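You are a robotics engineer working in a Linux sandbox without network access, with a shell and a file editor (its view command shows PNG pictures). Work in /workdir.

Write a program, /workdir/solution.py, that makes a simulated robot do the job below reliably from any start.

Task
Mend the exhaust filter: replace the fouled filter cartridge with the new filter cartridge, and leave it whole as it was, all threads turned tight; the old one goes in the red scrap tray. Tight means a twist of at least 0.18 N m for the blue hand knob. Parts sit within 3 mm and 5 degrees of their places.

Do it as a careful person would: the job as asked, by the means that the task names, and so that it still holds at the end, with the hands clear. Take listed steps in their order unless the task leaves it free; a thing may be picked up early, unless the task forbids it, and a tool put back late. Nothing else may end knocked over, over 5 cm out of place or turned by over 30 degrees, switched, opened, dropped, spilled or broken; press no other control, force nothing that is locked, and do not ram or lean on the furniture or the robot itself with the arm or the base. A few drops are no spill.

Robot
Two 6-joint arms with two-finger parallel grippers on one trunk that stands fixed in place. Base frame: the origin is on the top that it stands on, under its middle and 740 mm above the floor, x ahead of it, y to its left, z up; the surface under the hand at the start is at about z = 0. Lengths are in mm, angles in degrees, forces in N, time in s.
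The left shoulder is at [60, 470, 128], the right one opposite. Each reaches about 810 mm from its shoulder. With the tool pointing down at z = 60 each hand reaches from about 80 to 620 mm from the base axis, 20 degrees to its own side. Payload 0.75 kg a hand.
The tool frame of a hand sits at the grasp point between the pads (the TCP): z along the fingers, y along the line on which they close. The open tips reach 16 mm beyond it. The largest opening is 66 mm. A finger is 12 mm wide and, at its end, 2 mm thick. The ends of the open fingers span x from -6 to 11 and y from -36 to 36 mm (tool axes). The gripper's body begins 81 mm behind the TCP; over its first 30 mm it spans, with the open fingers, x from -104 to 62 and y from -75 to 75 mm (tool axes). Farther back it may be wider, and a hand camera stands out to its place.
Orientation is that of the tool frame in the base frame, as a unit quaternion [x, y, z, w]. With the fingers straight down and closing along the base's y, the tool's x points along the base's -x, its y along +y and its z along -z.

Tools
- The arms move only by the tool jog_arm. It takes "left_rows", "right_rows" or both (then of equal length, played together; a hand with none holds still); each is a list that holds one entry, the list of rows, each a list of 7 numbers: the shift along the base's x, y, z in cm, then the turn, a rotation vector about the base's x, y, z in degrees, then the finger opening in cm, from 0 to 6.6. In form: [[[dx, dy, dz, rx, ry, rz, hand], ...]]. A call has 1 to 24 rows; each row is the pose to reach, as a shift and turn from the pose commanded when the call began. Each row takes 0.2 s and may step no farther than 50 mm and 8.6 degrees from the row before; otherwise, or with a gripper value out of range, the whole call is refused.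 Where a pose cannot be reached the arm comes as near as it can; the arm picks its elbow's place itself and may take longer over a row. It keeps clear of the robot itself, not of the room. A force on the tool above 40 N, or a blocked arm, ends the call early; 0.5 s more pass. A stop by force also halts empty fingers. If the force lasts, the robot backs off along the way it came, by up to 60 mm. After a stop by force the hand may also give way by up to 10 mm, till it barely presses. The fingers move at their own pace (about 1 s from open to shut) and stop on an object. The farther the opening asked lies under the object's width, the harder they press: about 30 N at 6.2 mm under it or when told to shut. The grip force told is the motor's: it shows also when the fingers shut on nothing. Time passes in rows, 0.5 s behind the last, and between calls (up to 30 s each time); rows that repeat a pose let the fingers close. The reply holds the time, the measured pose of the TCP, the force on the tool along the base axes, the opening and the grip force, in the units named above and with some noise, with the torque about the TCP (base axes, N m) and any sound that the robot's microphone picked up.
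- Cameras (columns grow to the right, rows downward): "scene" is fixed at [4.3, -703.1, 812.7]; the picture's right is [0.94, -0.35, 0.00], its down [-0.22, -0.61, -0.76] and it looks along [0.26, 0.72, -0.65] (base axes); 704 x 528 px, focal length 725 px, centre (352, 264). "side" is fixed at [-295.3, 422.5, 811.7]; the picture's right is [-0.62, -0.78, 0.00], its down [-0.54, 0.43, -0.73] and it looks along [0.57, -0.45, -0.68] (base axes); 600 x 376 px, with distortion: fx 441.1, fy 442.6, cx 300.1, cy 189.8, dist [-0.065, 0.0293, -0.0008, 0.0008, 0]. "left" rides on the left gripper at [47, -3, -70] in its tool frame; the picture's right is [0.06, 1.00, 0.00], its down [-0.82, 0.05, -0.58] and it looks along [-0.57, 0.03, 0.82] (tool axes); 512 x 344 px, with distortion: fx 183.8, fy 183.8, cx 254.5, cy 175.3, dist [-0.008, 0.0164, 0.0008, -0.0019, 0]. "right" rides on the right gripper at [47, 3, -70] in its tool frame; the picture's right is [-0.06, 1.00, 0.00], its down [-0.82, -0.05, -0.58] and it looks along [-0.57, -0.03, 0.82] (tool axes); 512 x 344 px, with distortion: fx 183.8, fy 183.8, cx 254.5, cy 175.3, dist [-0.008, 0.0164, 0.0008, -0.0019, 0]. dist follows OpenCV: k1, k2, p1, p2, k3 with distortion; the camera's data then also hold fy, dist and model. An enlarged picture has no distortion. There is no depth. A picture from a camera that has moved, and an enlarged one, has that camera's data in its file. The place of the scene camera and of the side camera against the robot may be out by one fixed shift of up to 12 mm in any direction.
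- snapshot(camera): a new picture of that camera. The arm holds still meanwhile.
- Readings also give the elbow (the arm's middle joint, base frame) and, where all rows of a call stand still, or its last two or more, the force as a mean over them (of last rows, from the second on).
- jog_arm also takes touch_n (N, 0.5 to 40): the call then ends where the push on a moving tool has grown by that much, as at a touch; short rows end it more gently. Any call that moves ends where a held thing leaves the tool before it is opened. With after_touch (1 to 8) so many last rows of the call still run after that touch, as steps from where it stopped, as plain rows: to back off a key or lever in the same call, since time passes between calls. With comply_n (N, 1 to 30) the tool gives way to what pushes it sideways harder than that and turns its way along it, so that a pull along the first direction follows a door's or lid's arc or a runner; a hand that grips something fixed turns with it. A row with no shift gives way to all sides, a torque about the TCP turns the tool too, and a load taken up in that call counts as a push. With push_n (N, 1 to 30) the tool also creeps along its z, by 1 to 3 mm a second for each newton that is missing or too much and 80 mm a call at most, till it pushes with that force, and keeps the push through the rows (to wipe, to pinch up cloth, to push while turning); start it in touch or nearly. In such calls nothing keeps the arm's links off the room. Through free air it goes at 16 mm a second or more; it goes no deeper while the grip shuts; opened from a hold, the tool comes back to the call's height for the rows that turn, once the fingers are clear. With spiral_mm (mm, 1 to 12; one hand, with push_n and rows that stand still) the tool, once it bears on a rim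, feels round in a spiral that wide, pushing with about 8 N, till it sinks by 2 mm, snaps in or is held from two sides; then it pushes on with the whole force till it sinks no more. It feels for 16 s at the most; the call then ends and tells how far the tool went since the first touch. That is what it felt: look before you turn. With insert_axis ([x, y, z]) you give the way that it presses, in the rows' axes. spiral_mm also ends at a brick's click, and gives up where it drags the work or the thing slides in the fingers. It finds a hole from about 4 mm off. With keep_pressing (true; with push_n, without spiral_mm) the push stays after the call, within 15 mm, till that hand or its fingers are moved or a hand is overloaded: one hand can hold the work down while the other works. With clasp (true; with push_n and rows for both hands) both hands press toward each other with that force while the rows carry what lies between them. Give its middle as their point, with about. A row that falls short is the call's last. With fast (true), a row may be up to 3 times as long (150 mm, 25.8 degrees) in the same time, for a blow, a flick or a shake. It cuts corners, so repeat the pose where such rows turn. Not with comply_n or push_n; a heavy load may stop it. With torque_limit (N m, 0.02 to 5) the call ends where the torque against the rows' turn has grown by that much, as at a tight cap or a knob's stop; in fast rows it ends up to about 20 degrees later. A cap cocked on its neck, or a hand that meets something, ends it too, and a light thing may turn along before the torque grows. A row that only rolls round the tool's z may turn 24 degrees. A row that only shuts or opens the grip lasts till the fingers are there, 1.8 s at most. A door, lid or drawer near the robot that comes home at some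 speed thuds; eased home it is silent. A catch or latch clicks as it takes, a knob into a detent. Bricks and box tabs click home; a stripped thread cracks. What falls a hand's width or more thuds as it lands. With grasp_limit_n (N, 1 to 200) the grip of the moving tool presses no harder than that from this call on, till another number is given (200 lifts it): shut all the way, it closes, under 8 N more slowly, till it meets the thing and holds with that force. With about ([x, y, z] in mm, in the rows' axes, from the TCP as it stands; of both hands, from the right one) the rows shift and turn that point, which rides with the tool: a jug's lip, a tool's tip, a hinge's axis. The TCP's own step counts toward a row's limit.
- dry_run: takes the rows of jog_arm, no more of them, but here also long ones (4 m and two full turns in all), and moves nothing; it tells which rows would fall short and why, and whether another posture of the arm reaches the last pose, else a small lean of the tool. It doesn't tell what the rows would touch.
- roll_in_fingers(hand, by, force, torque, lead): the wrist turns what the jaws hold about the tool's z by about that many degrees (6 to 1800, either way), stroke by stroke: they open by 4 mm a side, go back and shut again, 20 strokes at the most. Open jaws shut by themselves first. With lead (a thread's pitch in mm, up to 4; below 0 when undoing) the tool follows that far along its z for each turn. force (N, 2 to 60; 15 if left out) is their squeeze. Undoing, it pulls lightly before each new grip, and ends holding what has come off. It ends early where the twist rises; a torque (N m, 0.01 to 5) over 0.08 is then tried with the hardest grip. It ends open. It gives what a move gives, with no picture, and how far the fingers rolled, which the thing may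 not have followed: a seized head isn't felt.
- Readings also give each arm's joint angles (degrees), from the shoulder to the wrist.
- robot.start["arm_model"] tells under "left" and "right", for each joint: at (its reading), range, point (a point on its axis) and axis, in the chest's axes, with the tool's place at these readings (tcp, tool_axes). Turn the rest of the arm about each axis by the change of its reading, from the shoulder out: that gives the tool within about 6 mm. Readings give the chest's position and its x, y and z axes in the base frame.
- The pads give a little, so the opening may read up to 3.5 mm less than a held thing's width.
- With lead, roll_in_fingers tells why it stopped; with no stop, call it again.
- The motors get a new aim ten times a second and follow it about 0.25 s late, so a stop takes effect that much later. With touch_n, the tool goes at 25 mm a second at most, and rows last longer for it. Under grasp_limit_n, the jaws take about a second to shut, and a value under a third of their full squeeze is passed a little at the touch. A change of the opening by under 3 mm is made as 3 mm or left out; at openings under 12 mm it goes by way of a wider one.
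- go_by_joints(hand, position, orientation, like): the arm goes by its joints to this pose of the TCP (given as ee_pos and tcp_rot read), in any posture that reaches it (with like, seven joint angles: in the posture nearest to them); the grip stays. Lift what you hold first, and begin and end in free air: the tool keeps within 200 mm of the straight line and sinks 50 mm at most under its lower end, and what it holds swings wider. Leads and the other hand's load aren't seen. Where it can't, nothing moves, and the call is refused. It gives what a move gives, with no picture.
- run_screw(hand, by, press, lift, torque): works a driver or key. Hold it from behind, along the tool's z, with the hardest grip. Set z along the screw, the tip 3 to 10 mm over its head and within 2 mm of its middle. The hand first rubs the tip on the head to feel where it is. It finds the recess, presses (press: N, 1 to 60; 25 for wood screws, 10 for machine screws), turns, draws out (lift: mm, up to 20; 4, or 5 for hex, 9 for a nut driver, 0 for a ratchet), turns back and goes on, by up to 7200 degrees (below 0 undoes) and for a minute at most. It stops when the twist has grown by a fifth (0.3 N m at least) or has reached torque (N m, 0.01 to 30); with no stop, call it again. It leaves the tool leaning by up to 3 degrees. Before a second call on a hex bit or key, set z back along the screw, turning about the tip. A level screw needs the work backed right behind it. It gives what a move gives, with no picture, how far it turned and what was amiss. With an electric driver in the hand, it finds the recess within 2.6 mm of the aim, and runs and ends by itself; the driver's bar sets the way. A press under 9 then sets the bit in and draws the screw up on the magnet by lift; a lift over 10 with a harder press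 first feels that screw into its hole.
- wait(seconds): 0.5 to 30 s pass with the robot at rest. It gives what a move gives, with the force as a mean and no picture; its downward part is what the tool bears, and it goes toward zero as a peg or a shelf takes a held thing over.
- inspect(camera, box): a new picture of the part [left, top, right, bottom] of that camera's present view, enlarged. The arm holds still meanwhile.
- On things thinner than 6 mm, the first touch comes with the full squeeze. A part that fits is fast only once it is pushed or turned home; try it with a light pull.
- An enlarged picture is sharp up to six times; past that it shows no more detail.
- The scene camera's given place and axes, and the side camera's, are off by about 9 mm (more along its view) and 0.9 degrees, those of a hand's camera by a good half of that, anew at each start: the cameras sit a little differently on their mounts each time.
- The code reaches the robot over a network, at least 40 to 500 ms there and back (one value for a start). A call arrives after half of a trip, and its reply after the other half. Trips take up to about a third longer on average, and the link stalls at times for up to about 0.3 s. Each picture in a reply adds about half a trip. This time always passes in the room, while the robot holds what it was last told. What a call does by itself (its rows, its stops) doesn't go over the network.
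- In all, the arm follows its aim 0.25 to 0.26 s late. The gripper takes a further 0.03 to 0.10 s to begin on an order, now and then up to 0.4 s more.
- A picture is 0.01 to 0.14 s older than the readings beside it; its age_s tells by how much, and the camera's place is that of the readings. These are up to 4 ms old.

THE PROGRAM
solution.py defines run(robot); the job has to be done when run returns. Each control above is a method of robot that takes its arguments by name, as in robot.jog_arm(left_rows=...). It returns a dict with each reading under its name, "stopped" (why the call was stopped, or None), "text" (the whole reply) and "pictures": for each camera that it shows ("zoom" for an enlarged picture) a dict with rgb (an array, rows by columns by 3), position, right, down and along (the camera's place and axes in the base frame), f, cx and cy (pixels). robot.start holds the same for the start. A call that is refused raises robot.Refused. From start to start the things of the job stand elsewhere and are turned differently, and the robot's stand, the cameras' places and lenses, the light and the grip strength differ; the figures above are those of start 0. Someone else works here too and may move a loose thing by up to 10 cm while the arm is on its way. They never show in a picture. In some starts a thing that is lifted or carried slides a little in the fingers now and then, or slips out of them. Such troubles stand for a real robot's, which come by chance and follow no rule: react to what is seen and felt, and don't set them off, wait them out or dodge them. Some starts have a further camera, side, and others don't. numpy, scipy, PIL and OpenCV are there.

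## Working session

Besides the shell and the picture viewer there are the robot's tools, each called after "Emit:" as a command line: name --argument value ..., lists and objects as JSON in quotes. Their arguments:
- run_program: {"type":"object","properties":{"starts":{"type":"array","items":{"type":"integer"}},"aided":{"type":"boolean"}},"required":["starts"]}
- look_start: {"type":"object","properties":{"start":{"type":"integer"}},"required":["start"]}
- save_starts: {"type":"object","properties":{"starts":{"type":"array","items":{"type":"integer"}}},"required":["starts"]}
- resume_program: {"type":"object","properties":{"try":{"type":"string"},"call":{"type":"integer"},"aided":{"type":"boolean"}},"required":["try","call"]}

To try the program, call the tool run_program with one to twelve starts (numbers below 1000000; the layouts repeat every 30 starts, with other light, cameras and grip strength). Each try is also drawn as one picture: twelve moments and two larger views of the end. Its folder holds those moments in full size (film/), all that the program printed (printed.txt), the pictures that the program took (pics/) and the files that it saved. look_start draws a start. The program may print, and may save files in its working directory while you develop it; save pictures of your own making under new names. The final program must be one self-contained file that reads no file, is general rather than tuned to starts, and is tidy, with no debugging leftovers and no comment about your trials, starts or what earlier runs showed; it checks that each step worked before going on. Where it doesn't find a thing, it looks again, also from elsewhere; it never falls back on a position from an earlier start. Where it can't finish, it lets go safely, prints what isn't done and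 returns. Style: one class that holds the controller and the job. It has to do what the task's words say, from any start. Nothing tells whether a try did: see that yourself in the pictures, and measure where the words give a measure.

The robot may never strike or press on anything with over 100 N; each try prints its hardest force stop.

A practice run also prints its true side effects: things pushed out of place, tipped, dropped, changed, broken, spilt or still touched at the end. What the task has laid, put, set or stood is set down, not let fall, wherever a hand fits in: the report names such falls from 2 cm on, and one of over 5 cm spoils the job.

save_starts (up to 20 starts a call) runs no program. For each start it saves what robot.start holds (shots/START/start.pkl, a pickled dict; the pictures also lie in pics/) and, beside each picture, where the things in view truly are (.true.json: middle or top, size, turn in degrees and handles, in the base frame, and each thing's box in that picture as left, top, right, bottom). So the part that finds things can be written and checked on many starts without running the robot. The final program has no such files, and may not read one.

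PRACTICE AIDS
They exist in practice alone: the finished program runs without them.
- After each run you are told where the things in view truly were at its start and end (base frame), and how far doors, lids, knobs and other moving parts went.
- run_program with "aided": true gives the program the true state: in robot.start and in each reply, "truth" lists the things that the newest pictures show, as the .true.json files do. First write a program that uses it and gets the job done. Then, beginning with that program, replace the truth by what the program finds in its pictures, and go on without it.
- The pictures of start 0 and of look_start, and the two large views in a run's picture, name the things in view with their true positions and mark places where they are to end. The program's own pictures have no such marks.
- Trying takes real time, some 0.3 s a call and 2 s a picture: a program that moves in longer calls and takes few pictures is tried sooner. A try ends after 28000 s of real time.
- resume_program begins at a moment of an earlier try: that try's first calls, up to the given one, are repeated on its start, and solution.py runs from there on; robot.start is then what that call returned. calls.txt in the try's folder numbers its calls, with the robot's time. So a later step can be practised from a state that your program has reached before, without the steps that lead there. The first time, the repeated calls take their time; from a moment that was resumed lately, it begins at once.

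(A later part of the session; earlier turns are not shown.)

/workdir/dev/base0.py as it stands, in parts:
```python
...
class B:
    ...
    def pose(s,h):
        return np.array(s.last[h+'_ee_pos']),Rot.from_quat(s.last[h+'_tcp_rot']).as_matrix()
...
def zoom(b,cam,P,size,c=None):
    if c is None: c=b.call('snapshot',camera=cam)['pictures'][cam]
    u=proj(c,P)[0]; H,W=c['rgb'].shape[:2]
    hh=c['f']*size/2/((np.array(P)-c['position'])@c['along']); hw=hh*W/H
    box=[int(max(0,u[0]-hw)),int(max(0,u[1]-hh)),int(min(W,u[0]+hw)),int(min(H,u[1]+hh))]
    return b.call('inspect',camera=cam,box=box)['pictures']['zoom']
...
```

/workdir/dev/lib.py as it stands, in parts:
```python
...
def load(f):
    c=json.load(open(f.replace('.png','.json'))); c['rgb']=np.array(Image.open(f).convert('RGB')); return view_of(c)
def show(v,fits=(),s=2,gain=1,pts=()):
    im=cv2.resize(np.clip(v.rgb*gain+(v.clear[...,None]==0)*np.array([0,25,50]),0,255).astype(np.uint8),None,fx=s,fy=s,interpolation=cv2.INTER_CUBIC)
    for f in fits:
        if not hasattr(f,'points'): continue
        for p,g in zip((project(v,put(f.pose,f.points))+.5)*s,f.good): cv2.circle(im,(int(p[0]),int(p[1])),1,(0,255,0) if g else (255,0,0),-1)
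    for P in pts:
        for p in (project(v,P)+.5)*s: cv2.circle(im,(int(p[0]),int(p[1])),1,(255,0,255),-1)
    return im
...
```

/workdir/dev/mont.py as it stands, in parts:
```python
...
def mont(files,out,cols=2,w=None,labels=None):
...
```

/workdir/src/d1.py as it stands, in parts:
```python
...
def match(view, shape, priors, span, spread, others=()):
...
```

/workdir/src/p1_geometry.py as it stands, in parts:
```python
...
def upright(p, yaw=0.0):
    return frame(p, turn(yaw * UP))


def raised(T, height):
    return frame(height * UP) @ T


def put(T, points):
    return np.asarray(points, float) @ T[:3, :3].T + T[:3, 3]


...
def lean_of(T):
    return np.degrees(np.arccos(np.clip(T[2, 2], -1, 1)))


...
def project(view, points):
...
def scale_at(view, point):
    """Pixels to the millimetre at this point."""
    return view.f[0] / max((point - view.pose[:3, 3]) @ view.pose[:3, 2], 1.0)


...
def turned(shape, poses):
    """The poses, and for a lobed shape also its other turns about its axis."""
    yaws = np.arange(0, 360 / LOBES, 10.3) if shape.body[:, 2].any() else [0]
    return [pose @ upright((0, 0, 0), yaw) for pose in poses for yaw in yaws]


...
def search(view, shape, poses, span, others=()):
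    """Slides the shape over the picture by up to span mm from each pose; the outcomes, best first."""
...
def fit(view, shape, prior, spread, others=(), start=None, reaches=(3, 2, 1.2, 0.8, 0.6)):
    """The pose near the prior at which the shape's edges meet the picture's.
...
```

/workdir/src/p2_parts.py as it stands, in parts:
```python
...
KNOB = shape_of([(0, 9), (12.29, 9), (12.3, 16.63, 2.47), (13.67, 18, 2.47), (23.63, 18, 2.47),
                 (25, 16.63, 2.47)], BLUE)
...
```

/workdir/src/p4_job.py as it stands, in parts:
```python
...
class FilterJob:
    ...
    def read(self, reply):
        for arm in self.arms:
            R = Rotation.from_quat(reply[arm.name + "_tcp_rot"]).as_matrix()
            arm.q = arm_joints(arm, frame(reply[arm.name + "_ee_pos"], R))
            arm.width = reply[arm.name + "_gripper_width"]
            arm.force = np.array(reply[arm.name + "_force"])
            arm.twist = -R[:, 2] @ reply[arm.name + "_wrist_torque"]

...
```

Emit:
run_program --starts '[33,35,37,38,39,40,41,42,43,44,45,46]'

```text
start 33: the program ran to its end; ended at 650 s after 312 calls; force stops 0; side effects: none; picture: runs/021_start33/film.png
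truly, at the start (base frame, mm): new filter cartridge middle [190.0, -191.0, 37.0], turned 133.0 degrees; steel filter dome middle [185.0, -70.0, 92.0], turned -90.0 degrees; blue hand knob middle [185.0, -70.0, 150.0], turned -90.0 degrees; scrap top [205.0, 215.0, 4.0], turned -90.0 degrees; filter leaflet middle [451.0, -53.0, 133.0], turned -96.0 degrees; red scrap tray middle [205.0, 215.0, 18.0], turned -90.0 degrees
truly, at the end (base frame, mm): new filter cartridge middle [185.0, -70.0, 83.0], turned -152.0 degrees; steel filter dome middle [185.0, -70.0, 92.0], turned -120.0 degrees; blue hand knob middle [185.0, -70.0, 150.0], turned -137.0 degrees; fouled filter cartridge middle [201.0, 223.0, 41.0], turned -32.0 degrees; scrap top [205.0, 215.0, 4.0], turned -90.0 degrees; red scrap tray middle [205.0, 215.0, 18.0], turned -90.0 degrees

start 35: the program ran to its end; ended at 595 s after 289 calls; force stops 0; side effects: none; picture: runs/021_start35/film.png
truly, at the start (base frame, mm): new filter cartridge middle [338.0, -181.0, 37.0], turned -145.0 degrees; steel filter dome middle [285.0, -120.0, 92.0], turned -90.0 degrees; blue hand knob middle [285.0, -120.0, 150.0], turned -90.0 degrees; scrap top [305.0, 165.0, 4.0], turned -90.0 degrees; red scrap tray middle [305.0, 165.0, 18.0], turned -90.0 degrees; filter leaflet middle [550.0, -90.0, 133.0], turned -84.0 degrees
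truly, at the end (base frame, mm): new filter cartridge middle [285.0, -120.0, 83.0], turned -145.0 degrees; steel filter dome middle [284.0, -120.0, 92.0], turned -88.0 degrees; blue hand knob middle [285.0, -120.0, 150.0], turned -43.0 degrees; fouled filter cartridge middle [305.0, 171.0, 41.0], turned -48.0 degrees; scrap top [305.0, 165.0, 4.0], turned -90.0 degrees; red scrap tray middle [305.0, 165.0, 18.0], turned -90.0 degrees

start 37: the program ran to its end; ended at 30 s after 19 calls; force stops 0; side effects: none; picture: runs/021_start37/film.png
truly, at the start (base frame, mm): new filter cartridge middle [246.0, 5.0, 37.0], turned -133.0 degrees; steel filter dome middle [185.0, -20.0, 92.0], turned -90.0 degrees; blue hand knob middle [185.0, -20.0, 150.0], turned -90.0 degrees; scrap top [205.0, 265.0, 4.0], turned -90.0 degrees; red scrap tray middle [205.0, 265.0, 18.0], turned -90.0 degrees; filter leaflet middle [513.0, -25.0, 133.0], turned -90.0 degrees
truly, at the end (base frame, mm): new filter cartridge middle [246.0, 5.0, 37.0], turned -133.0 degrees; steel filter dome middle [185.0, -20.0, 92.0], turned -90.0 degrees; blue hand knob middle [185.0, -20.0, 150.0], turned -90.0 degrees; scrap top [205.0, 265.0, 4.0], turned -90.0 degrees; red scrap tray middle [205.0, 265.0, 18.0], turned -90.0 degrees; filter leaflet middle [513.0, -25.0, 133.0], turned -90.0 degrees
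FAILED RuntimeError('the filter was not found')

start 38: the program ran to its end; ended at 754 s after 336 calls; force stops 0; side effects: none; picture: runs/021_start38/film.png
truly, at the start (base frame, mm): new filter cartridge middle [287.0, -223.0, 37.0], turned -102.0 degrees; steel filter dome middle [185.0, -20.0, 92.0], turned -90.0 degrees; blue hand knob middle [185.0, -20.0, 150.0], turned -90.0 degrees; scrap top [205.0, 265.0, 4.0], turned -90.0 degrees; filter leaflet middle [454.0, -132.0, 133.0], turned -80.0 degrees; red scrap tray middle [205.0, 265.0, 18.0], turned -90.0 degrees
truly, at the end (base frame, mm): new filter cartridge middle [185.0, -20.0, 83.0], turned 76.0 degrees; steel filter dome middle [186.0, -20.0, 92.0], turned -86.0 degrees; blue hand knob middle [185.0, -20.0, 150.0], turned -25.0 degrees; fouled filter cartridge middle [202.0, 271.0, 41.0], turned -90.0 degrees; scrap top [205.0, 265.0, 4.0], turned -90.0 degrees; red scrap tray middle [205.0, 265.0, 18.0], turned -90.0 degrees; filter leaflet middle [454.0, -132.0, 133.0], turned -80.0 degrees

start 39: the program ran to its end; ended at 32 s after 19 calls; force stops 0; side effects: none; picture: runs/021_start39/film.png
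truly, at the start (base frame, mm): new filter cartridge middle [191.0, 55.0, 37.0], turned 2.0 degrees; steel filter dome middle [235.0, -20.0, 92.0], turned -90.0 degrees; blue hand knob middle [235.0, -20.0, 150.0], turned -90.0 degrees; scrap top [255.0, 265.0, 4.0], turned -90.0 degrees; red scrap tray middle [255.0, 265.0, 18.0], turned -90.0 degrees
truly, at the end (base frame, mm): new filter cartridge middle [191.0, 55.0, 37.0], turned 2.0 degrees; steel filter dome middle [235.0, -20.0, 92.0], turned -90.0 degrees; blue hand knob middle [235.0, -20.0, 150.0], turned -90.0 degrees; scrap top [255.0, 265.0, 4.0], turned -90.0 degrees; filter leaflet middle [461.0, -94.0, 133.0], turned -79.0 degrees; red scrap tray middle [255.0, 265.0, 18.0], turned -90.0 degrees
FAILED RuntimeError('the filter was not found')

start 40: the program ran to its end; ended at 822 s after 331 calls; force stops 0; side effects: none; picture: runs/021_start40/film.png
truly, at the start (base frame, mm): new filter cartridge middle [301.0, -243.0, 37.0], turned 88.0 degrees; steel filter dome middle [235.0, -70.0, 92.0], turned -90.0 degrees; blue hand knob middle [235.0, -70.0, 150.0], turned -90.0 degrees; scrap top [255.0, 215.0, 4.0], turned -90.0 degrees; filter leaflet middle [508.0, -82.0, 133.0], turned -102.0 degrees; red scrap tray middle [255.0, 215.0, 18.0], turned -90.0 degrees
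truly, at the end (base frame, mm): new filter cartridge middle [235.0, -70.0, 83.0], turned 14.0 degrees; steel filter dome middle [235.0, -69.0, 92.0], turned -90.0 degrees; blue hand knob middle [235.0, -70.0, 150.0], turned 126.0 degrees; fouled filter cartridge middle [246.0, 224.0, 41.0], turned -47.0 degrees; scrap top [255.0, 215.0, 4.0], turned -90.0 degrees; red scrap tray middle [255.0, 215.0, 18.0], turned -90.0 degrees

start 41: the program ran to its end; ended at 658 s after 347 calls; force stops 0; side effects: none; picture: runs/021_start41/film.png
truly, at the start (base frame, mm): new filter cartridge middle [224.0, -174.0, 37.0], turned 0.0 degrees; steel filter dome middle [285.0, -20.0, 92.0], turned -90.0 degrees; blue hand knob middle [285.0, -20.0, 150.0], turned -90.0 degrees; scrap top [305.0, 265.0, 4.0], turned -90.0 degrees; red scrap tray middle [305.0, 265.0, 18.0], turned -90.0 degrees; filter leaflet middle [530.0, -1.0, 133.0], turned -91.0 degrees
truly, at the end (base frame, mm): new filter cartridge middle [285.0, -20.0, 83.0], turned -15.0 degrees; steel filter dome middle [285.0, -19.0, 92.0], turned -102.0 degrees; blue hand knob middle [285.0, -20.0, 150.0], turned 98.0 degrees; fouled filter cartridge middle [306.0, 269.0, 41.0], turned -30.0 degrees; scrap top [305.0, 265.0, 4.0], turned -90.0 degrees; red scrap tray middle [305.0, 265.0, 18.0], turned -90.0 degrees
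recover LookupError('the dome has slipped')

start 42: the program ran to its end; ended at 826 s after 371 calls; force stops 0; side effects: none; picture: runs/021_start42/film.png
truly, at the start (base frame, mm): new filter cartridge middle [17.0, -99.0, 37.0], turned -116.0 degrees; steel filter dome middle [185.0, -70.0, 92.0], turned -90.0 degrees; blue hand knob middle [185.0, -70.0, 150.0], turned -90.0 degrees; scrap top [205.0, 215.0, 4.0], turned -90.0 degrees; filter leaflet middle [424.0, -150.0, 133.0], turned -106.0 degrees; red scrap tray middle [205.0, 215.0, 18.0], turned -90.0 degrees
truly, at the end (base frame, mm): new filter cartridge middle [185.0, -70.0, 83.0], turned 131.0 degrees; steel filter dome middle [186.0, -70.0, 92.0], turned -96.0 degrees; blue hand knob middle [185.0, -70.0, 150.0], turned -17.0 degrees; fouled filter cartridge middle [204.0, 226.0, 41.0], turned -14.0 degrees; scrap top [205.0, 215.0, 4.0], turned -90.0 degrees; red scrap tray middle [205.0, 215.0, 18.0], turned -90.0 degrees; filter leaflet middle [424.0, -150.0, 133.0], turned -106.0 degrees

start 43: the program ran to its end; ended at 713 s after 332 calls; force stops 0; side effects: none; picture: runs/021_start43/film.png
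truly, at the start (base frame, mm): new filter cartridge middle [248.0, 93.0, 37.0], turned 113.0 degrees; steel filter dome middle [285.0, -20.0, 92.0], turned -90.0 degrees; blue hand knob middle [285.0, -20.0, 150.0], turned -90.0 degrees; scrap top [305.0, 265.0, 4.0], turned -90.0 degrees; red scrap tray middle [305.0, 265.0, 18.0], turned -90.0 degrees; filter leaflet middle [547.0, 11.0, 133.0], turned -91.0 degrees
truly, at the end (base frame, mm): new filter cartridge middle [285.0, -20.0, 83.0], turned 133.0 degrees; steel filter dome middle [285.0, -19.0, 92.0], turned -98.0 degrees; blue hand knob middle [285.0, -20.0, 150.0], turned 30.0 degrees; fouled filter cartridge middle [303.0, 268.0, 41.0], turned -30.0 degrees; scrap top [305.0, 265.0, 4.0], turned -90.0 degrees; red scrap tray middle [305.0, 265.0, 18.0], turned -90.0 degrees
recover LookupError('the dome has slipped')

start 44: the program ran to its end; ended at 481 s after 223 calls; force stops 0; side effects: none; picture: runs/021_start44/film.png
truly, at the start (base frame, mm): new filter cartridge middle [265.0, 9.0, 37.0], turned -14.0 degrees; steel filter dome middle [285.0, -70.0, 92.0], turned -90.0 degrees; blue hand knob middle [285.0, -70.0, 150.0], turned -90.0 degrees; scrap top [305.0, 215.0, 4.0], turned -90.0 degrees; red scrap tray middle [305.0, 215.0, 18.0], turned -90.0 degrees; filter leaflet middle [537.0, -146.0, 133.0], turned -82.0 degrees
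truly, at the end (base frame, mm): new filter cartridge middle [285.0, -70.0, 83.0], turned -105.0 degrees; steel filter dome middle [285.0, -71.0, 92.0], turned -81.0 degrees; blue hand knob middle [89.0, -75.0, 13.0], turned 69.0 degrees; fouled filter cartridge middle [297.0, 227.0, 41.0], turned -47.0 degrees; scrap top [305.0, 215.0, 4.0], turned -90.0 degrees; red scrap tray middle [305.0, 215.0, 18.0], turned -90.0 degrees
FAILED RuntimeError('no hand can take the knob where it is')

start 45: the program ran to its end; ended at 677 s after 286 calls; force stops 0; side effects: none; picture: runs/021_start45/film.png
truly, at the start (base frame, mm): new filter cartridge middle [72.0, -187.0, 37.0], turned -30.0 degrees; steel filter dome middle [185.0, -120.0, 92.0], turned -90.0 degrees; blue hand knob middle [185.0, -120.0, 150.0], turned -90.0 degrees; scrap top [205.0, 165.0, 4.0], turned -90.0 degrees; filter leaflet middle [436.0, -218.0, 133.0], turned -73.0 degrees
truly, at the end (base frame, mm): new filter cartridge middle [185.0, -120.0, 83.0], turned 0.0 degrees; steel filter dome middle [100.0, 25.0, 24.0], turned -109.0 degrees; blue hand knob middle [287.0, -436.0, 13.0], turned 25.0 degrees; fouled filter cartridge middle [205.0, 170.0, 41.0], turned -31.0 degrees; scrap top [205.0, 165.0, 4.0], turned -90.0 degrees; filter leaflet middle [457.0, -205.0, 133.0], turned -79.0 degrees; red scrap tray middle [205.0, 165.0, 18.0], turned -90.0 degrees
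FAILED RuntimeError('the dome was not found')

start 46: the program ran to its end; ended at 613 s after 299 calls; force stops 0; side effects: none; picture: runs/021_start46/film.png
truly, at the start (base frame, mm): new filter cartridge middle [341.0, -216.0, 37.0], turned -114.0 degrees; steel filter dome middle [285.0, -70.0, 92.0], turned -90.0 degrees; blue hand knob middle [285.0, -70.0, 150.0], turned -90.0 degrees; scrap top [305.0, 215.0, 4.0], turned -90.0 degrees; filter leaflet middle [530.0, -148.0, 133.0], turned -105.0 degrees; red scrap tray middle [305.0, 215.0, 18.0], turned -90.0 degrees
truly, at the end (base frame, mm): new filter cartridge middle [285.0, -70.0, 83.0], turned 170.0 degrees; steel filter dome middle [285.0, -70.0, 92.0], turned -95.0 degrees; blue hand knob middle [285.0, -70.0, 150.0], turned -159.0 degrees; fouled filter cartridge middle [309.0, 220.0, 41.0], turned -46.0 degrees; scrap top [305.0, 215.0, 4.0], turned -90.0 degrees; red scrap tray middle [305.0, 215.0, 18.0], turned -90.0 degrees
```

```bash
cd /workdir; ./L 021_start37; ls runs/021_start37 runs/021_start37/pics; ./L 021_start39; cat dev/lib.py; cat dev/mont.py
```

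```text
Traceback (most recent call last):
RuntimeError: the filter was not found
runs/021_start37:
calls.txt
film
film.png
log.txt
o007.jpg
pics
printed.txt
solution.py
state_end_19.pkl

runs/021_start37/pics:
000_left.json
000_left.png
000_right.json
000_right.png
000_scene.json
000_scene.png
000_side.json
000_side.png
002_left.json
002_left.png
003_right.json
003_right.png
007_left.json
007_left.png
009_left.json
009_left.png
012_left.json
012_left.png
016_right.json
016_right.png
018_right.json
018_right.png
021_right.json
021_right.png
023_zoom.json
023_zoom.png
Traceback (most recent call last):
RuntimeError: the filter was not found
import json,pickle,glob,sys,time
from PIL import Image
sys.path.insert(0,'/workdir/dev')
from mont import mont
for f in ('p1_geometry','p2_parts'): exec(open('/workdir/src/%s.py'%f).read())
np.set_printoptions(precision=2,suppress=True,linewidth=170)
def load(f):
    c=json.load(open(f.replace('.png','.json'))); c['rgb']=np.array(Image.open(f).convert('RGB')); return view_of(c)
def show(v,fits=(),s=2,gain=1,pts=()):
    im=cv2.resize(np.clip(v.rgb*gain+(v.clear[...,None]==0)*np.array([0,25,50]),0,255).astype(np.uint8),None,fx=s,fy=s,interpolation=cv2.INTER_CUBIC)
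    for f in fits:
        if not hasattr(f,'points'): continue
        for p,g in zip((project(v,put(f.pose,f.points))+.5)*s,f.good): cv2.circle(im,(int(p[0]),int(p[1])),1,(0,255,0) if g else (255,0,0),-1)
    for P in pts:
        for p in (project(v,P)+.5)*s: cv2.circle(im,(int(p[0]),int(p[1])),1,(255,0,255),-1)
    return im
def nominal(h):
    s=1 if h=='left' else -1
    A=np.array([[.06*s,1,0],[-.82,.05*s,-.58],[-.57,.03*s,.82]]).T
    return frame([47,-3*s,-70],Rotation.from_matrix(A).as_matrix())
exec(open('/workdir/src/p4_job.py').read())
def state(run,name='end'):
    f=sorted(glob.glob('/workdir/runs/%s/state_%s_*.pkl'%(run,name.split(':')[0])),key=lambda s:int(s.split('_')[-1][:-4]))[int((name+':-1').split(':')[1])]
    j=FilterJob.__new__(FilterJob); j.__dict__.update(pickle.load(open(f,'rb'))); return j
def mapim(j,s=1.7):
    im=np.zeros((*j.clutter.shape,3),np.uint8); im[...,1]=j.bare*110; im[...,0]=(j.clutter>0)*120; im[...,2]=j.clutter*0.9
    for p in j.parts:
        if p.pose is not None: im[distances_from(p.pose[:3,3])<p.shape.body[:,1].max()]=255
    return cv2.resize(im[::-1,::-1],None,fx=s,fy=s,interpolation=cv2.INTER_NEAREST)
def matched(f):
    d=Record(**pickle.load(open(f,'rb'))); d.rgb=d.rgb.astype(np.float32); d.size=np.array(d.rgb.shape[1::-1]); d.file=f; return d
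import sys
from PIL import Image, ImageDraw
def mont(files,out,cols=2,w=None,labels=None):
    ims=[Image.open(f).convert('RGB') if isinstance(f,str) else Image.fromarray(f) for f in files]
    if w: ims=[i.resize((w,int(i.height*w/i.width)),Image.LANCZOS) for i in ims]
    W=max(i.width for i in ims);H=max(i.height for i in ims)
    M=Image.new('RGB',(W*min(cols,len(ims)),H*((len(ims)+cols-1)//cols)))
    for k,i in enumerate(ims):
        l=labels[k] if labels else (files[k].replace('runs/','').replace('pics/','') if isinstance(files[k],str) else str(k))
        ImageDraw.Draw(i).text((3,3),l,fill=(255,255,0))
        M.paste(i,((k%cols)*W,(k//cols)*H))
    M.save(out)
if __name__=='__main__':
    mont(sys.argv[4:],sys.argv[1],int(sys.argv[2]),int(sys.argv[3]) or None)
```

```bash
cd /workdir; ./L 021_start45 | grep -v "settle True" | awk '/SET_ASIDE/{f=1} f' | head -110
```

```text
SET_ASIDE  call 91 t 251 right
  v16 KNOB sup 0.94 n 116 d [ 0.7 -0.1 -0.2] at [ 279.4 -433.2   50.9] lean 1.8
  press -10 short 2.2 [ 1.03 -0.57 12.16] F [-0.3 -1.   2.6] foot [ 281.01 -432.69   12.16]
  press 2 short 1.7 [ 1.3  -0.5  -0.29] F [0.8 0.4 2.8] foot [ 281.35 -432.51   -0.29]
  press 6 short 4.6 [ 2.72 -0.09 -1.4 ] F [-4.5 -2.7 24.9] foot [ 282.85 -432.08   -1.4 ]
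  v17 KNOB sup 0.93 n 110 d [-0.2 -0.6 -1.9] at [ 283.  -432.8   -1.9] lean 0.3
PICK  call 105 t 281 dome
  plan dome right [ 176.03 -120.79  110.  ] tilt 0 yaw -0
  v18 DOME sup 0.78 n 185 d [-0.7 -0.1  1.4] at [ 175.  -121.2   47.4] lean 0.6
  v19 DOME sup 0.79 n 187 d [ 0.8  0.7 -0.1] at [ 175.5 -120.7   47.3] lean 0.4
  settle False 4 [ 1.1  1.8  1.8 -0.1  0.1] z 111
  width 47.5
  v20 DOME sup 0.79 n 217 d [0.4 1.5 0.3] at [ 176.7 -119.4  158. ] lean 0.4
SET_ASIDE  call 118 t 304 right
  v21 DOME sup 0.80 n 222 d [ 0.1  0.3 -0.2] at [151.9   4.9  41.6] lean 0.9
  press -10 short 2.1 [-0.72 -1.96  7.9 ] F [-0.6  1.1 -0.2] foot [151.18   5.92   7.9 ]
  press 2 short 4.2 [-0.59 -1.59  2.19] F [-0.2 -0.3 13.4] foot [151.44   6.28   2.19]
  v22 DOME sup 0.79 n 217 d [ 0.3 -1.1  1.8] at [152.2   4.7   1.8] lean 0.6
PICK  call 128 t 320 fouled cartridge
  plan fouled cartridge left [ 176.03 -120.79  106.  ] tilt 32 yaw -60
  v23 CARTRIDGE sup 0.95 n 203 d [ 0.4 -0.  -0.1] at [ 176.8 -121.6   45.9] lean 1.3
  v24 CARTRIDGE sup 0.84 n 229 d [-0.2  1.8  0.5] at [ 176.5 -120.1   46.4] lean 0.3
  width 30.9
  v25 CARTRIDGE sup 0.83 n 246 d [-0.2  0.2  1.3] at [ 173.2 -120.8  162. ] lean 0.6
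SCRAP  call 141 t 348 left
  tray [200. 168.   0.]
  v27 CARTRIDGE sup 0.85 n 252 d [-0.1  0.2  0.6] at [198.8 170.3  54.5] lean 0.2
  press -10 short 2.4 [-0.7   3.44  7.64] F [-0.3 -0.6  2.6] foot [199.23 171.52  11.64]
  press 2 short 2.1 [-0.12  3.22  0.12] F [-3.3  4.1 14.1] foot [200.32 171.45   4.1 ]
  v28 CARTRIDGE sup 0.91 n 242 d [-2.  -0.2 -0. ] at [198.1 171.1   4. ] lean 0.2
  tray [200. 168.   0.]
PICK  call 156 t 374 new cartridge
  plan new cartridge right [  65.13 -189.52   59.44] tilt 0 yaw -30
  v30 CARTRIDGE sup 0.89 n 271 d [-0.3  1.8  0.8] at [  65.7 -187.8    0.3] lean 0.9
  v31 CARTRIDGE sup 0.88 n 267 d [-0.5  0.4 -0. ] at [  65.8 -187.5    0.3] lean 1.0
  width 30.9
  v32 CARTRIDGE sup 0.83 n 251 d [-2.  -0.1  0.3] at [  62.9 -187.6  164.4] lean 0.2
THREAD  call 166 t 396 right
  v33 BASE sup 0.96 n 236 d [0.6 0.7 0.2] at [ 176.4 -120.1    0.2] lean 0.1
  v34 CARTRIDGE sup 0.80 n 244 d [0.1 0.  0. ] at [ 176.6 -120.6  158. ] lean 0.4
  v35 CARTRIDGE sup 0.84 n 254 d [ 0.1  0.2 -0.3] at [ 174.7 -121.3   84.1] lean 0.3
  press -16 short 1.2 [ 0.52  0.84 17.15] F [0.2 1.7 2.9] foot [ 176.94 -119.46   63.34]
  press 5 short 6.0 [0.13 1.31 1.  ] F [-0.1 -1.3 14.3] foot [ 176.68 -118.65   47.18]
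  v36 CARTRIDGE sup 0.75 n 191 d [-0.1 -0.1 -0.2] at [ 176.8 -118.7   46.9] lean 0.1
PICK  call 186 t 424 dome
  plan dome right [151.44   6.05  64.  ] tilt 0 yaw -0
  v37 DOME sup 0.21 n 59 d [-8.2 13.5 -0.1] at [145.   19.3  -0.1] lean 2.2
LOCATE  call 190 t 430 dome
  v39 DOME sup 0.21 n 58 d [-14.4  11.1  -4.4] at [420.1 -75.7  -4.4] lean 1.4
  v40 DOME sup 0.11 n 31 d [-8.1 14.9 -4.4] at [461.7 -79.4  -4.4] lean 0.5
  v42 DOME sup 0.26 n 71 d [-13.8  14.1  -3. ] at [110.7  37.5  -3. ] lean 0.5
  v43 DOME sup 0.19 n 52 d [10.3  6.7 -1.5] at [173.3 114.9  -1.5] lean 2.6
  v45 DOME sup 0.09 n 24 d [-9.6  6.9 -3.7] at [105.4 167.2  -3.7] lean 0.1
  v46 DOME sup 0.18 n 51 d [ 4.8  6.  -1.3] at [163.7 208.8  -1.3] lean 0.3
  v48 DOME sup 0.16 n 45 d [ 1.9 -0.4 -0.6] at [73.7 45.3 -0.6] lean 0.8
  v49 DOME sup 0.17 n 46 d [0.6 1.7 3.1] at [ 19.1 397.7   3.2] lean 2.8
  v51 DOME sup 0.19 n 53 d [-1.  -0.9  5.4] at [346.  -94.5   5.4] lean 1.1
  v52 DOME sup 0.17 n 48 d [ 6.4  7.1 -3.5] at [453.1 -88.   -3.5] lean 0.6
  v54 DOME sup 0.14 n 33 d [-15.1   5.5  -0.2] at [225.7 199.   -0.2] lean 0.2
  v55 DOME sup 0.29 n 80 d [  0.7 -14.6  -7.3] at [ 402.6 -351.6   -7.3] lean 0.5
  v57 DOME sup 0.22 n 60 d [ 5.2 15.3  4.6] at [ 382.8 -228.1    4.6] lean 0.4
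  v58 DOME sup 0.09 n 25 d [ -3.2 -14.8   0.2] at [489.4 -76.6   0.2] lean 0.7
  v60 DOME sup 0.17 n 47 d [-15.1   2.2  -1.7] at [107.5  15.8  -1.7] lean 0.8
  v61 DOME sup 0.12 n 34 d [  8.7 -12.6   4.2] at [131.6 -67.1   4.2] lean 0.1
  v63 DOME sup 0.16 n 45 d [8.  2.9 6.2] at [167.3 116.8   6.2] lean 0.7
  v64 DOME sup 0.21 n 59 d [ 8.7 -1.4 -3.9] at [ 436.2 -118.8   -3.9] lean 0.9
  v66 DOME sup 0.13 n 37 d [ 12.6 -13.3  13. ] at [193.  127.1  13. ] lean 1.2
  v67 DOME sup 0.21 n 58 d [-16.3  -4.3   0. ] at [166.5 208.9   0. ] lean 0.7
  v69 DOME sup 0.18 n 49 d [-5.  12.9 -0.2] at [353.5 -77.3  -0.2] lean 0.8
  v70 DOME sup 0.20 n 54 d [ 0.6 10.6 -5. ] at [167.8 208.3  -5. ] lean 0.2
  v72 DOME sup 0.24 n 66 d [-9.8 -8.9 -8.1] at [ 368.6 -171.    -8. ] lean 1.6
  v73 DOME sup 0.07 n 19 d [-13.7  -6.1  -0.2] at [ 297.1 -123.2   -0.2] lean 0.2
  v75 DOME sup 0.18 n 51 d [-4.   8.6 -5.6] at [ 417.1 -207.9   -5.5] lean 1.5
  v76 DOME sup 0.23 n 64 d [  8.1 -18.5  -1. ] at [ 404.5 -342.9   -1. ] lean 1.1
Traceback (most recent call last):
RuntimeError: the dome was not found
```

View /workdir/runs/021_start45/film.png

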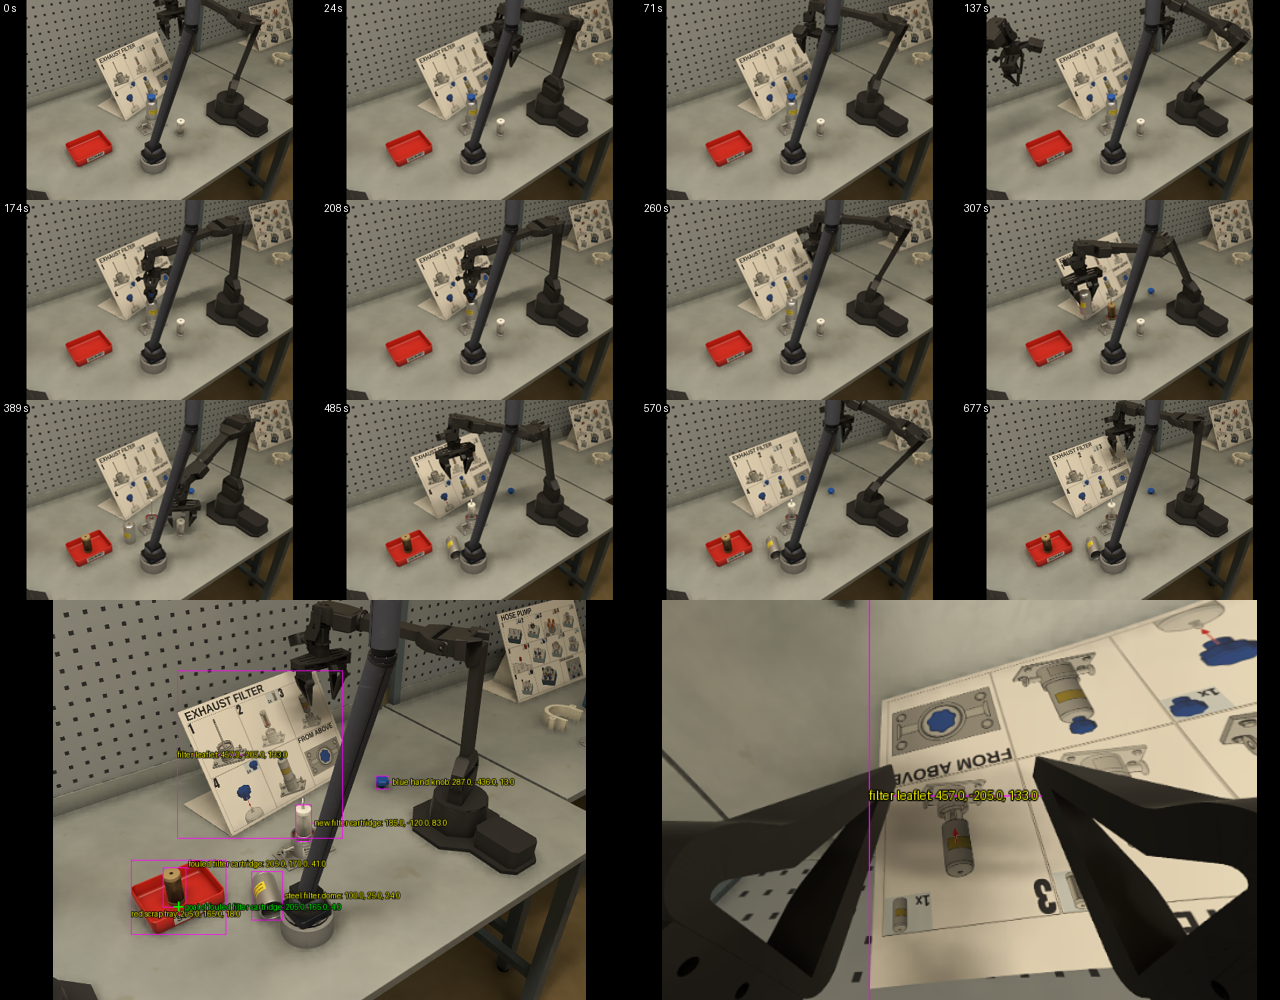

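```bash
cd /workdir; ls runs/021_start45/pics | grep png | sed -n 28,48p | tr '\n' ' '; sed -n 165,200p runs/021_start45/calls.txt | cut -c1-150; python3 dev/mont.py v/a.png 3 500 runs/021_start45/o0{22,33,34,36,37,42}.jpg;  python3 dev/mont.py v/b.png 4 400 runs/021_start37/pics/0{07,09,12,16,18,21}_*.png runs/021_start37/o007.jpg runs/021_start39/o007.jpg
```

```text
153_zoom.png 160_zoom.png 162_zoom.png 168_zoom.png 170_left.png 173_zoom.png 181_zoom.png 184_left.png 188_zoom.png 190_zoom.png 195_zoom.png 198_zoom.png 200_zoom.png 203_zoom.png 213_zoom.png 220_zoom.png 226_left.png 230_zoom.png 232_zoom.png 235_left.png 237_zoom.png 165 395.8 s jog_arm
166 396.0 s inspect
167 398.6 s jog_arm
168 399.5 s jog_arm
169 399.7 s inspect
170 401.8 s jog_arm
171 402.0 s inspect
172 403.1 s jog_arm
173 406.9 s jog_arm
174 407.1 s inspect
175 408.2 s jog_arm
176 409.1 s jog_arm
177 410.1 s jog_arm
178 411.0 s jog_arm
179 411.9 s jog_arm
180 412.8 s jog_arm
181 415.5 s jog_arm
182 418.1 s jog_arm
183 418.2 s inspect
184 419.7 s jog_arm
185 421.8 s jog_arm
186 424.1 s jog_arm
187 426.3 s jog_arm
188 428.6 s jog_arm
189 430.5 s jog_arm
190 430.7 s inspect
191 433.0 s jog_arm
192 436.1 s jog_arm
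193 439.0 s jog_arm
194 443.7 s jog_arm
195 443.9 s snapshot
196 452.2 s jog_arm
197 456.4 s jog_arm
198 456.6 s inspect
199 458.8 s jog_arm
200 459.0 s inspect
```

View /workdir/v/a.png

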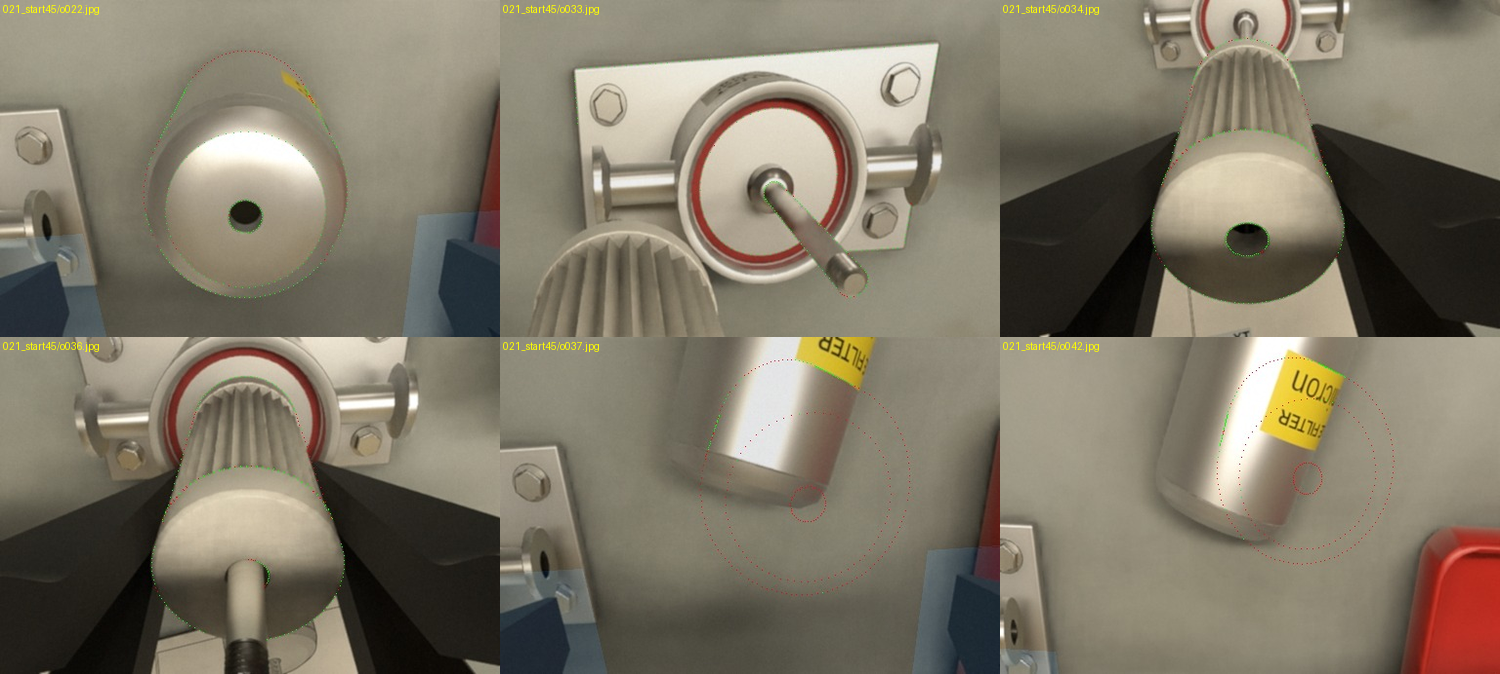

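View /workdir/v/b.png

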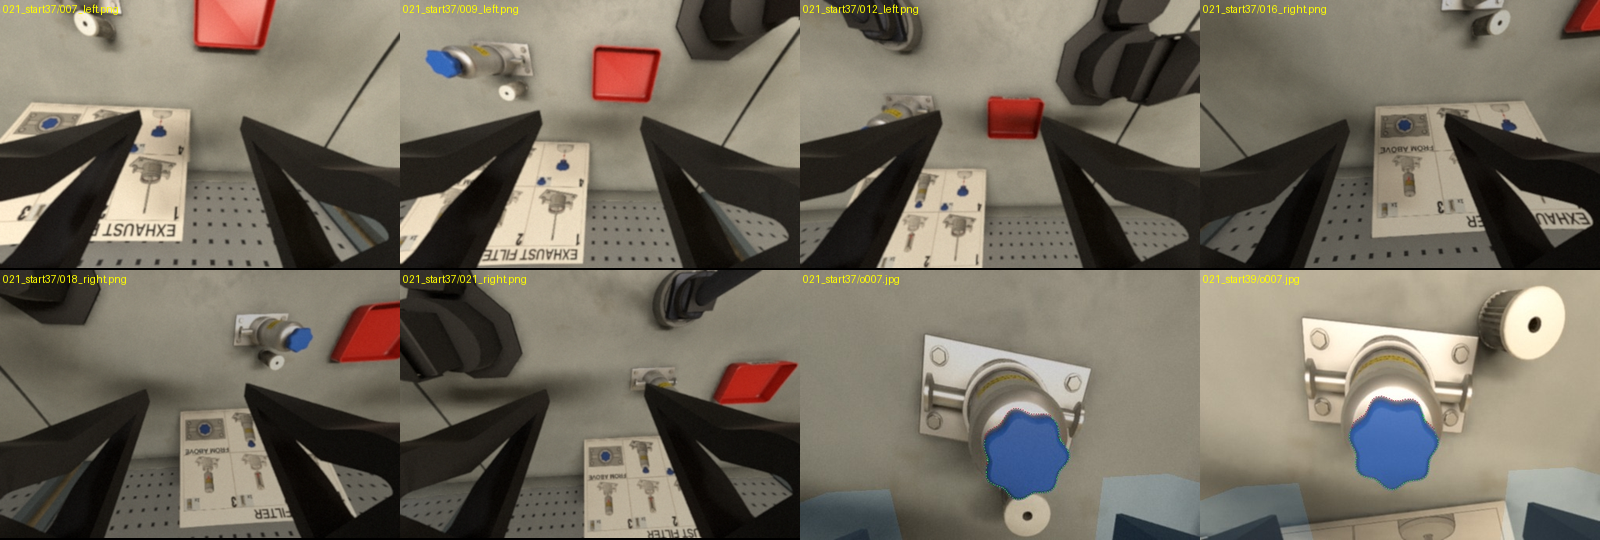

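```bash
cd /workdir; cat > dev/i1.py <<'E'
exec(open('dev/lib.py').read())
ims=[]
for run,p in (('021_start37',(185,-20)),('021_start39',(235,-20))):
    f=sorted(glob.glob('runs/%s/pics/*zoom.png'%run))[0]
    v=load(f); pose=upright([*p,138])
    knobs = turned(KNOB, [raised(pose, rise) for rise in (-12, 0, 12)])
    for o in search(v,KNOB,knobs,30)[:4]:
        r=fit(v,KNOB,o.pose,(8,8,8,3,3,20)); print(o.score,o.pose[:3,3],r.support,r.pose[:3,3],lean_of(r.pose),scale_at(v,r.pose[:3,3]))
    r=match(v,KNOB,knobs,30,(8,8,8,3,3,20))
    c=project(v,put(r.pose,KNOB.middle)).astype(int)*4
    ims.append(show(v,[r],4)[c[1]-300:c[1]+300,c[0]-300:c[0]+300])
mont(ims,'v/a.png',2)
E
python3 dev/i1.py; ./L 021_start44 | grep -v "settle True" | grep -A8 "SET_ASIDE\|knob" | head -50; for s in 41 43; do ./L 021_start$s | grep -B12 -A16 RECOVER | grep -v "settle True"; done
```

```text
0.717212113100556 [201.72 -27.25 126.  ] 0.5853658536585366 [200.61 -26.55 128.73] 2.3013364478476874 2.662352454094407
0.3720328843641671 [196.43 -28.88 138.  ] 0.6666666666666666 [198.67 -28.8  133.88] 2.1670834210963856 2.749797262062767
0.3681682121365269 [201.02 -27.38 126.  ] 0.5853658536585366 [200.61 -26.58 128.55] 2.363732276309373 2.6600532537319337
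0.32678262641974254 [201.02 -27.38 126.  ] 0.5714285714285714 [200.34 -27.57 129.24] 0.5167217204664301 2.672434387533829
0.7574985990574382 [234.06 -15.38 138.  ] 0.6612903225806451 [233.87 -15.57 137.5 ] 0.8278042891069654 2.8119525955112543
0.7105990254952746 [237.47 -14.88 126.  ] 0.6774193548387096 [233.98 -15.55 137.27] 0.8466871472911355 2.8076152660937534
0.4953142860911419 [229.88 -16.55 150.  ] 0.6532258064516129 [233.78 -15.62 137.67] 0.7389519573242289 2.8153686678842966
0.4136327657448688 [234.71 -15.34 138.  ] 0.6693548387096774 [233.9  -15.6  137.45] 0.742324544263027 2.811112765222843
SET_ASIDE  call 92 t 254 right
  v16 KNOB sup 0.98 n 117 d [ 0.6 -0.1  0.5] at [146.6 -87.2  53.3] lean 1.4
  press -10 short 0.6 [ 0.44 -0.75  9.35] F [-0.8  0.8  2.9] foot [148.33 -84.77   9.35]
  press 2 short 3.6 [ 1.07 -0.39  1.63] F [ 0.3 -0.9 15.7] foot [149.05 -84.37   1.63]
  v17 KNOB sup 0.98 n 121 d [ 0.9 -1.   2.2] at [150.4 -85.8   2.2] lean 0.2
PICK  call 104 t 279 dome
  plan dome right [290.73 -66.04 110.  ] tilt 0 yaw -0
  v18 DOME sup 0.88 n 208 d [0.6 0.1 1.3] at [291.5 -65.9  47.3] lean 0.3
  v19 DOME sup 0.88 n 207 d [ 0.2  0.8 -0.4] at [292.2 -64.8  46.8] lean 0.7
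--
SET_ASIDE  call 114 t 297 right
  v21 DOME sup 0.86 n 237 d [ 0.8 -0.4 -0.9] at [ 253.7 -238.7   48.1] lean 0.1
  press -10 short 2.0 [-1.15 -1.81  7.97] F [-0.1  0.6 -0.1] foot [ 254.56 -238.07    7.96]
  press 2 short 3.1 [-0.64 -0.98  1.07] F [-2.1 -2.  15.8] foot [ 255.63 -236.68    1.08]
  v22 DOME sup 0.77 n 213 d [-0.1 -1.8  5.6] at [ 256.  -239.     5.6] lean 0.8
PICK  call 124 t 314 fouled cartridge
  plan fouled cartridge left [290.73 -66.04 106.  ] tilt 24 yaw -45
  v23 CARTRIDGE sup 0.90 n 220 d [ 1.3 -0.9  0.8] at [292.  -67.1  46.8] lean 0.2
  v24 CARTRIDGE sup 0.87 n 210 d [-0.1 -0.3 -0.1] at [291.9 -67.5  46.8] lean 0.1
--
PICK  call 214 t 460 knob
  plan knob right [149.51 -84.86  22.  ] tilt 0 yaw -60
  v44 KNOB sup 0.00 n 0 d [ 0.  0. -4.] at [149.5 -84.9  -4. ] lean 0.0
LOCATE  call 218 t 468 knob
  v46 KNOB sup 0.81 n 101 d [-1.4  0.9  1.4] at [ 91.9 -69.3   1.4] lean 0.4
Traceback (most recent call last):
RuntimeError: no hand can take the knob where it is
  press -16 short 1.3 [ 0.2  -0.19 17.26] F [0.7 3.3 2.5] foot [279.02 -19.76  63.89]
  press 5 short 5.8 [0.16 0.29 0.77] F [ 1.6  3.5 12.1] foot [279.12 -19.18  47.41]
  v36 CARTRIDGE sup 0.84 n 194 d [-0.   0.  -0.1] at [279.  -19.5  47.3] lean 0.2
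PICK  call 188 t 396 dome
  plan dome right [ 334.62 -160.76   64.  ] tilt 0 yaw -0
  v37 DOME sup 0.82 n 227 d [-0.  -0.7  0.5] at [ 335.  -161.9    0.5] lean 0.8
  v38 DOME sup 0.77 n 213 d [-0.5  0.9  0.8] at [ 334.8 -161.2    1.2] lean 0.4
  width 47.0
   STOP 415: stopped in row 10 (right hand): the held thing left the tool; the commanded pose is now the measured one
RECOVER LookupError('the dome has slipped') 201
LOCATE  call 202 t 417 dome
  v40 DOME sup 0.77 n 213 d [1.1 1.1 0.3] at [ 335.  -159.     0.3] lean 0.3
PICK  call 207 t 425 dome
  plan dome right [ 334.8  -158.86   64.28] tilt 0 yaw -0
  v41 DOME sup 0.82 n 227 d [0.1 0.5 0.3] at [ 335.1 -158.5    0.5] lean 0.3
  v42 DOME sup 0.78 n 216 d [0.2 0.1 0.5] at [ 335.8 -158.7    1.1] lean 0.7
  width 46.8
  v43 DOME sup 0.88 n 243 d [-1.  -0.2  0.3] at [ 336.3 -157.6  157.3] lean 0.7
THREAD  call 217 t 442 right
  v44 BASE sup 0.99 n 151 d [0.3 0.1 0.6] at [278.9 -20.1   0.6] lean 0.2
  v45 DOME sup 0.88 n 242 d [-0.2  0.4 -0. ] at [278.1 -19.4 160.1] lean 0.1
  v46 DOME sup 0.86 n 236 d [-0.1  0.6 -0.1] at [276.3 -21.1  67.9] lean 0.2
  press -16 short 1.6 [-0.04  0.14 17.62] F [ 0.9 -0.6  2.1] foot [280.04 -20.37  64.54]
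  press 5 short 6.2 [0.32 0.02 1.22] F [-0.7 -1.7 12.7] foot [281.   -20.73  48.13]
  v36 CARTRIDGE sup 0.84 n 201 d [-0.4  0.4 -0.4] at [280.4 -20.1  47.8] lean 0.3
PICK  call 191 t 436 dome
  plan dome right [ 247.76 -194.06   64.  ] tilt 0 yaw -0
  v37 DOME sup 0.72 n 198 d [-0.  -0.5 -1. ] at [ 248.1 -194.7   -1. ] lean 0.4
  v38 DOME sup 0.69 n 190 d [-0.6  0.2  0.2] at [ 247.8 -194.6   -0.8] lean 0.4
  settle False 4 [ 0.6  0.3 -0.2 -0.1 -0.1] z 63
  width 47.6
   STOP 461: stopped in row 8 (right hand): the held thing left the tool; the commanded pose is now the measured one
RECOVER LookupError('the dome has slipped') 204
LOCATE  call 205 t 464 dome
  v40 DOME sup 0.76 n 209 d [-0.1  0.1 -2.1] at [ 247.2 -193.    -2.1] lean 1.1
PICK  call 210 t 473 dome
  plan dome right [ 246.09 -192.4    61.92] tilt 0 yaw -0
  v41 DOME sup 0.75 n 208 d [-0.3  0.3  1. ] at [ 246.6 -192.7   -1.1] lean 0.9
  v42 DOME sup 0.75 n 207 d [-1.1  1.1  0.4] at [ 245.8 -191.8   -0.7] lean 0.3
  width 46.9
  v43 DOME sup 0.84 n 232 d [-0.5  0.  -5.5] at [ 243.6 -190.4  158.7] lean 2.3
THREAD  call 219 t 490 right
  v44 BASE sup 0.94 n 147 d [ 0.3 -0.4  0.2] at [280.1 -19.8   0.2] lean 0.1
  v45 DOME sup 0.87 n 239 d [0.2 0.3 0.1] at [279.9 -18.2 153.5] lean 1.0
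  v46 DOME sup 0.82 n 227 d [-0.1 -0.  -0.1] at [280.3 -21.2  68.1] lean 0.0
```

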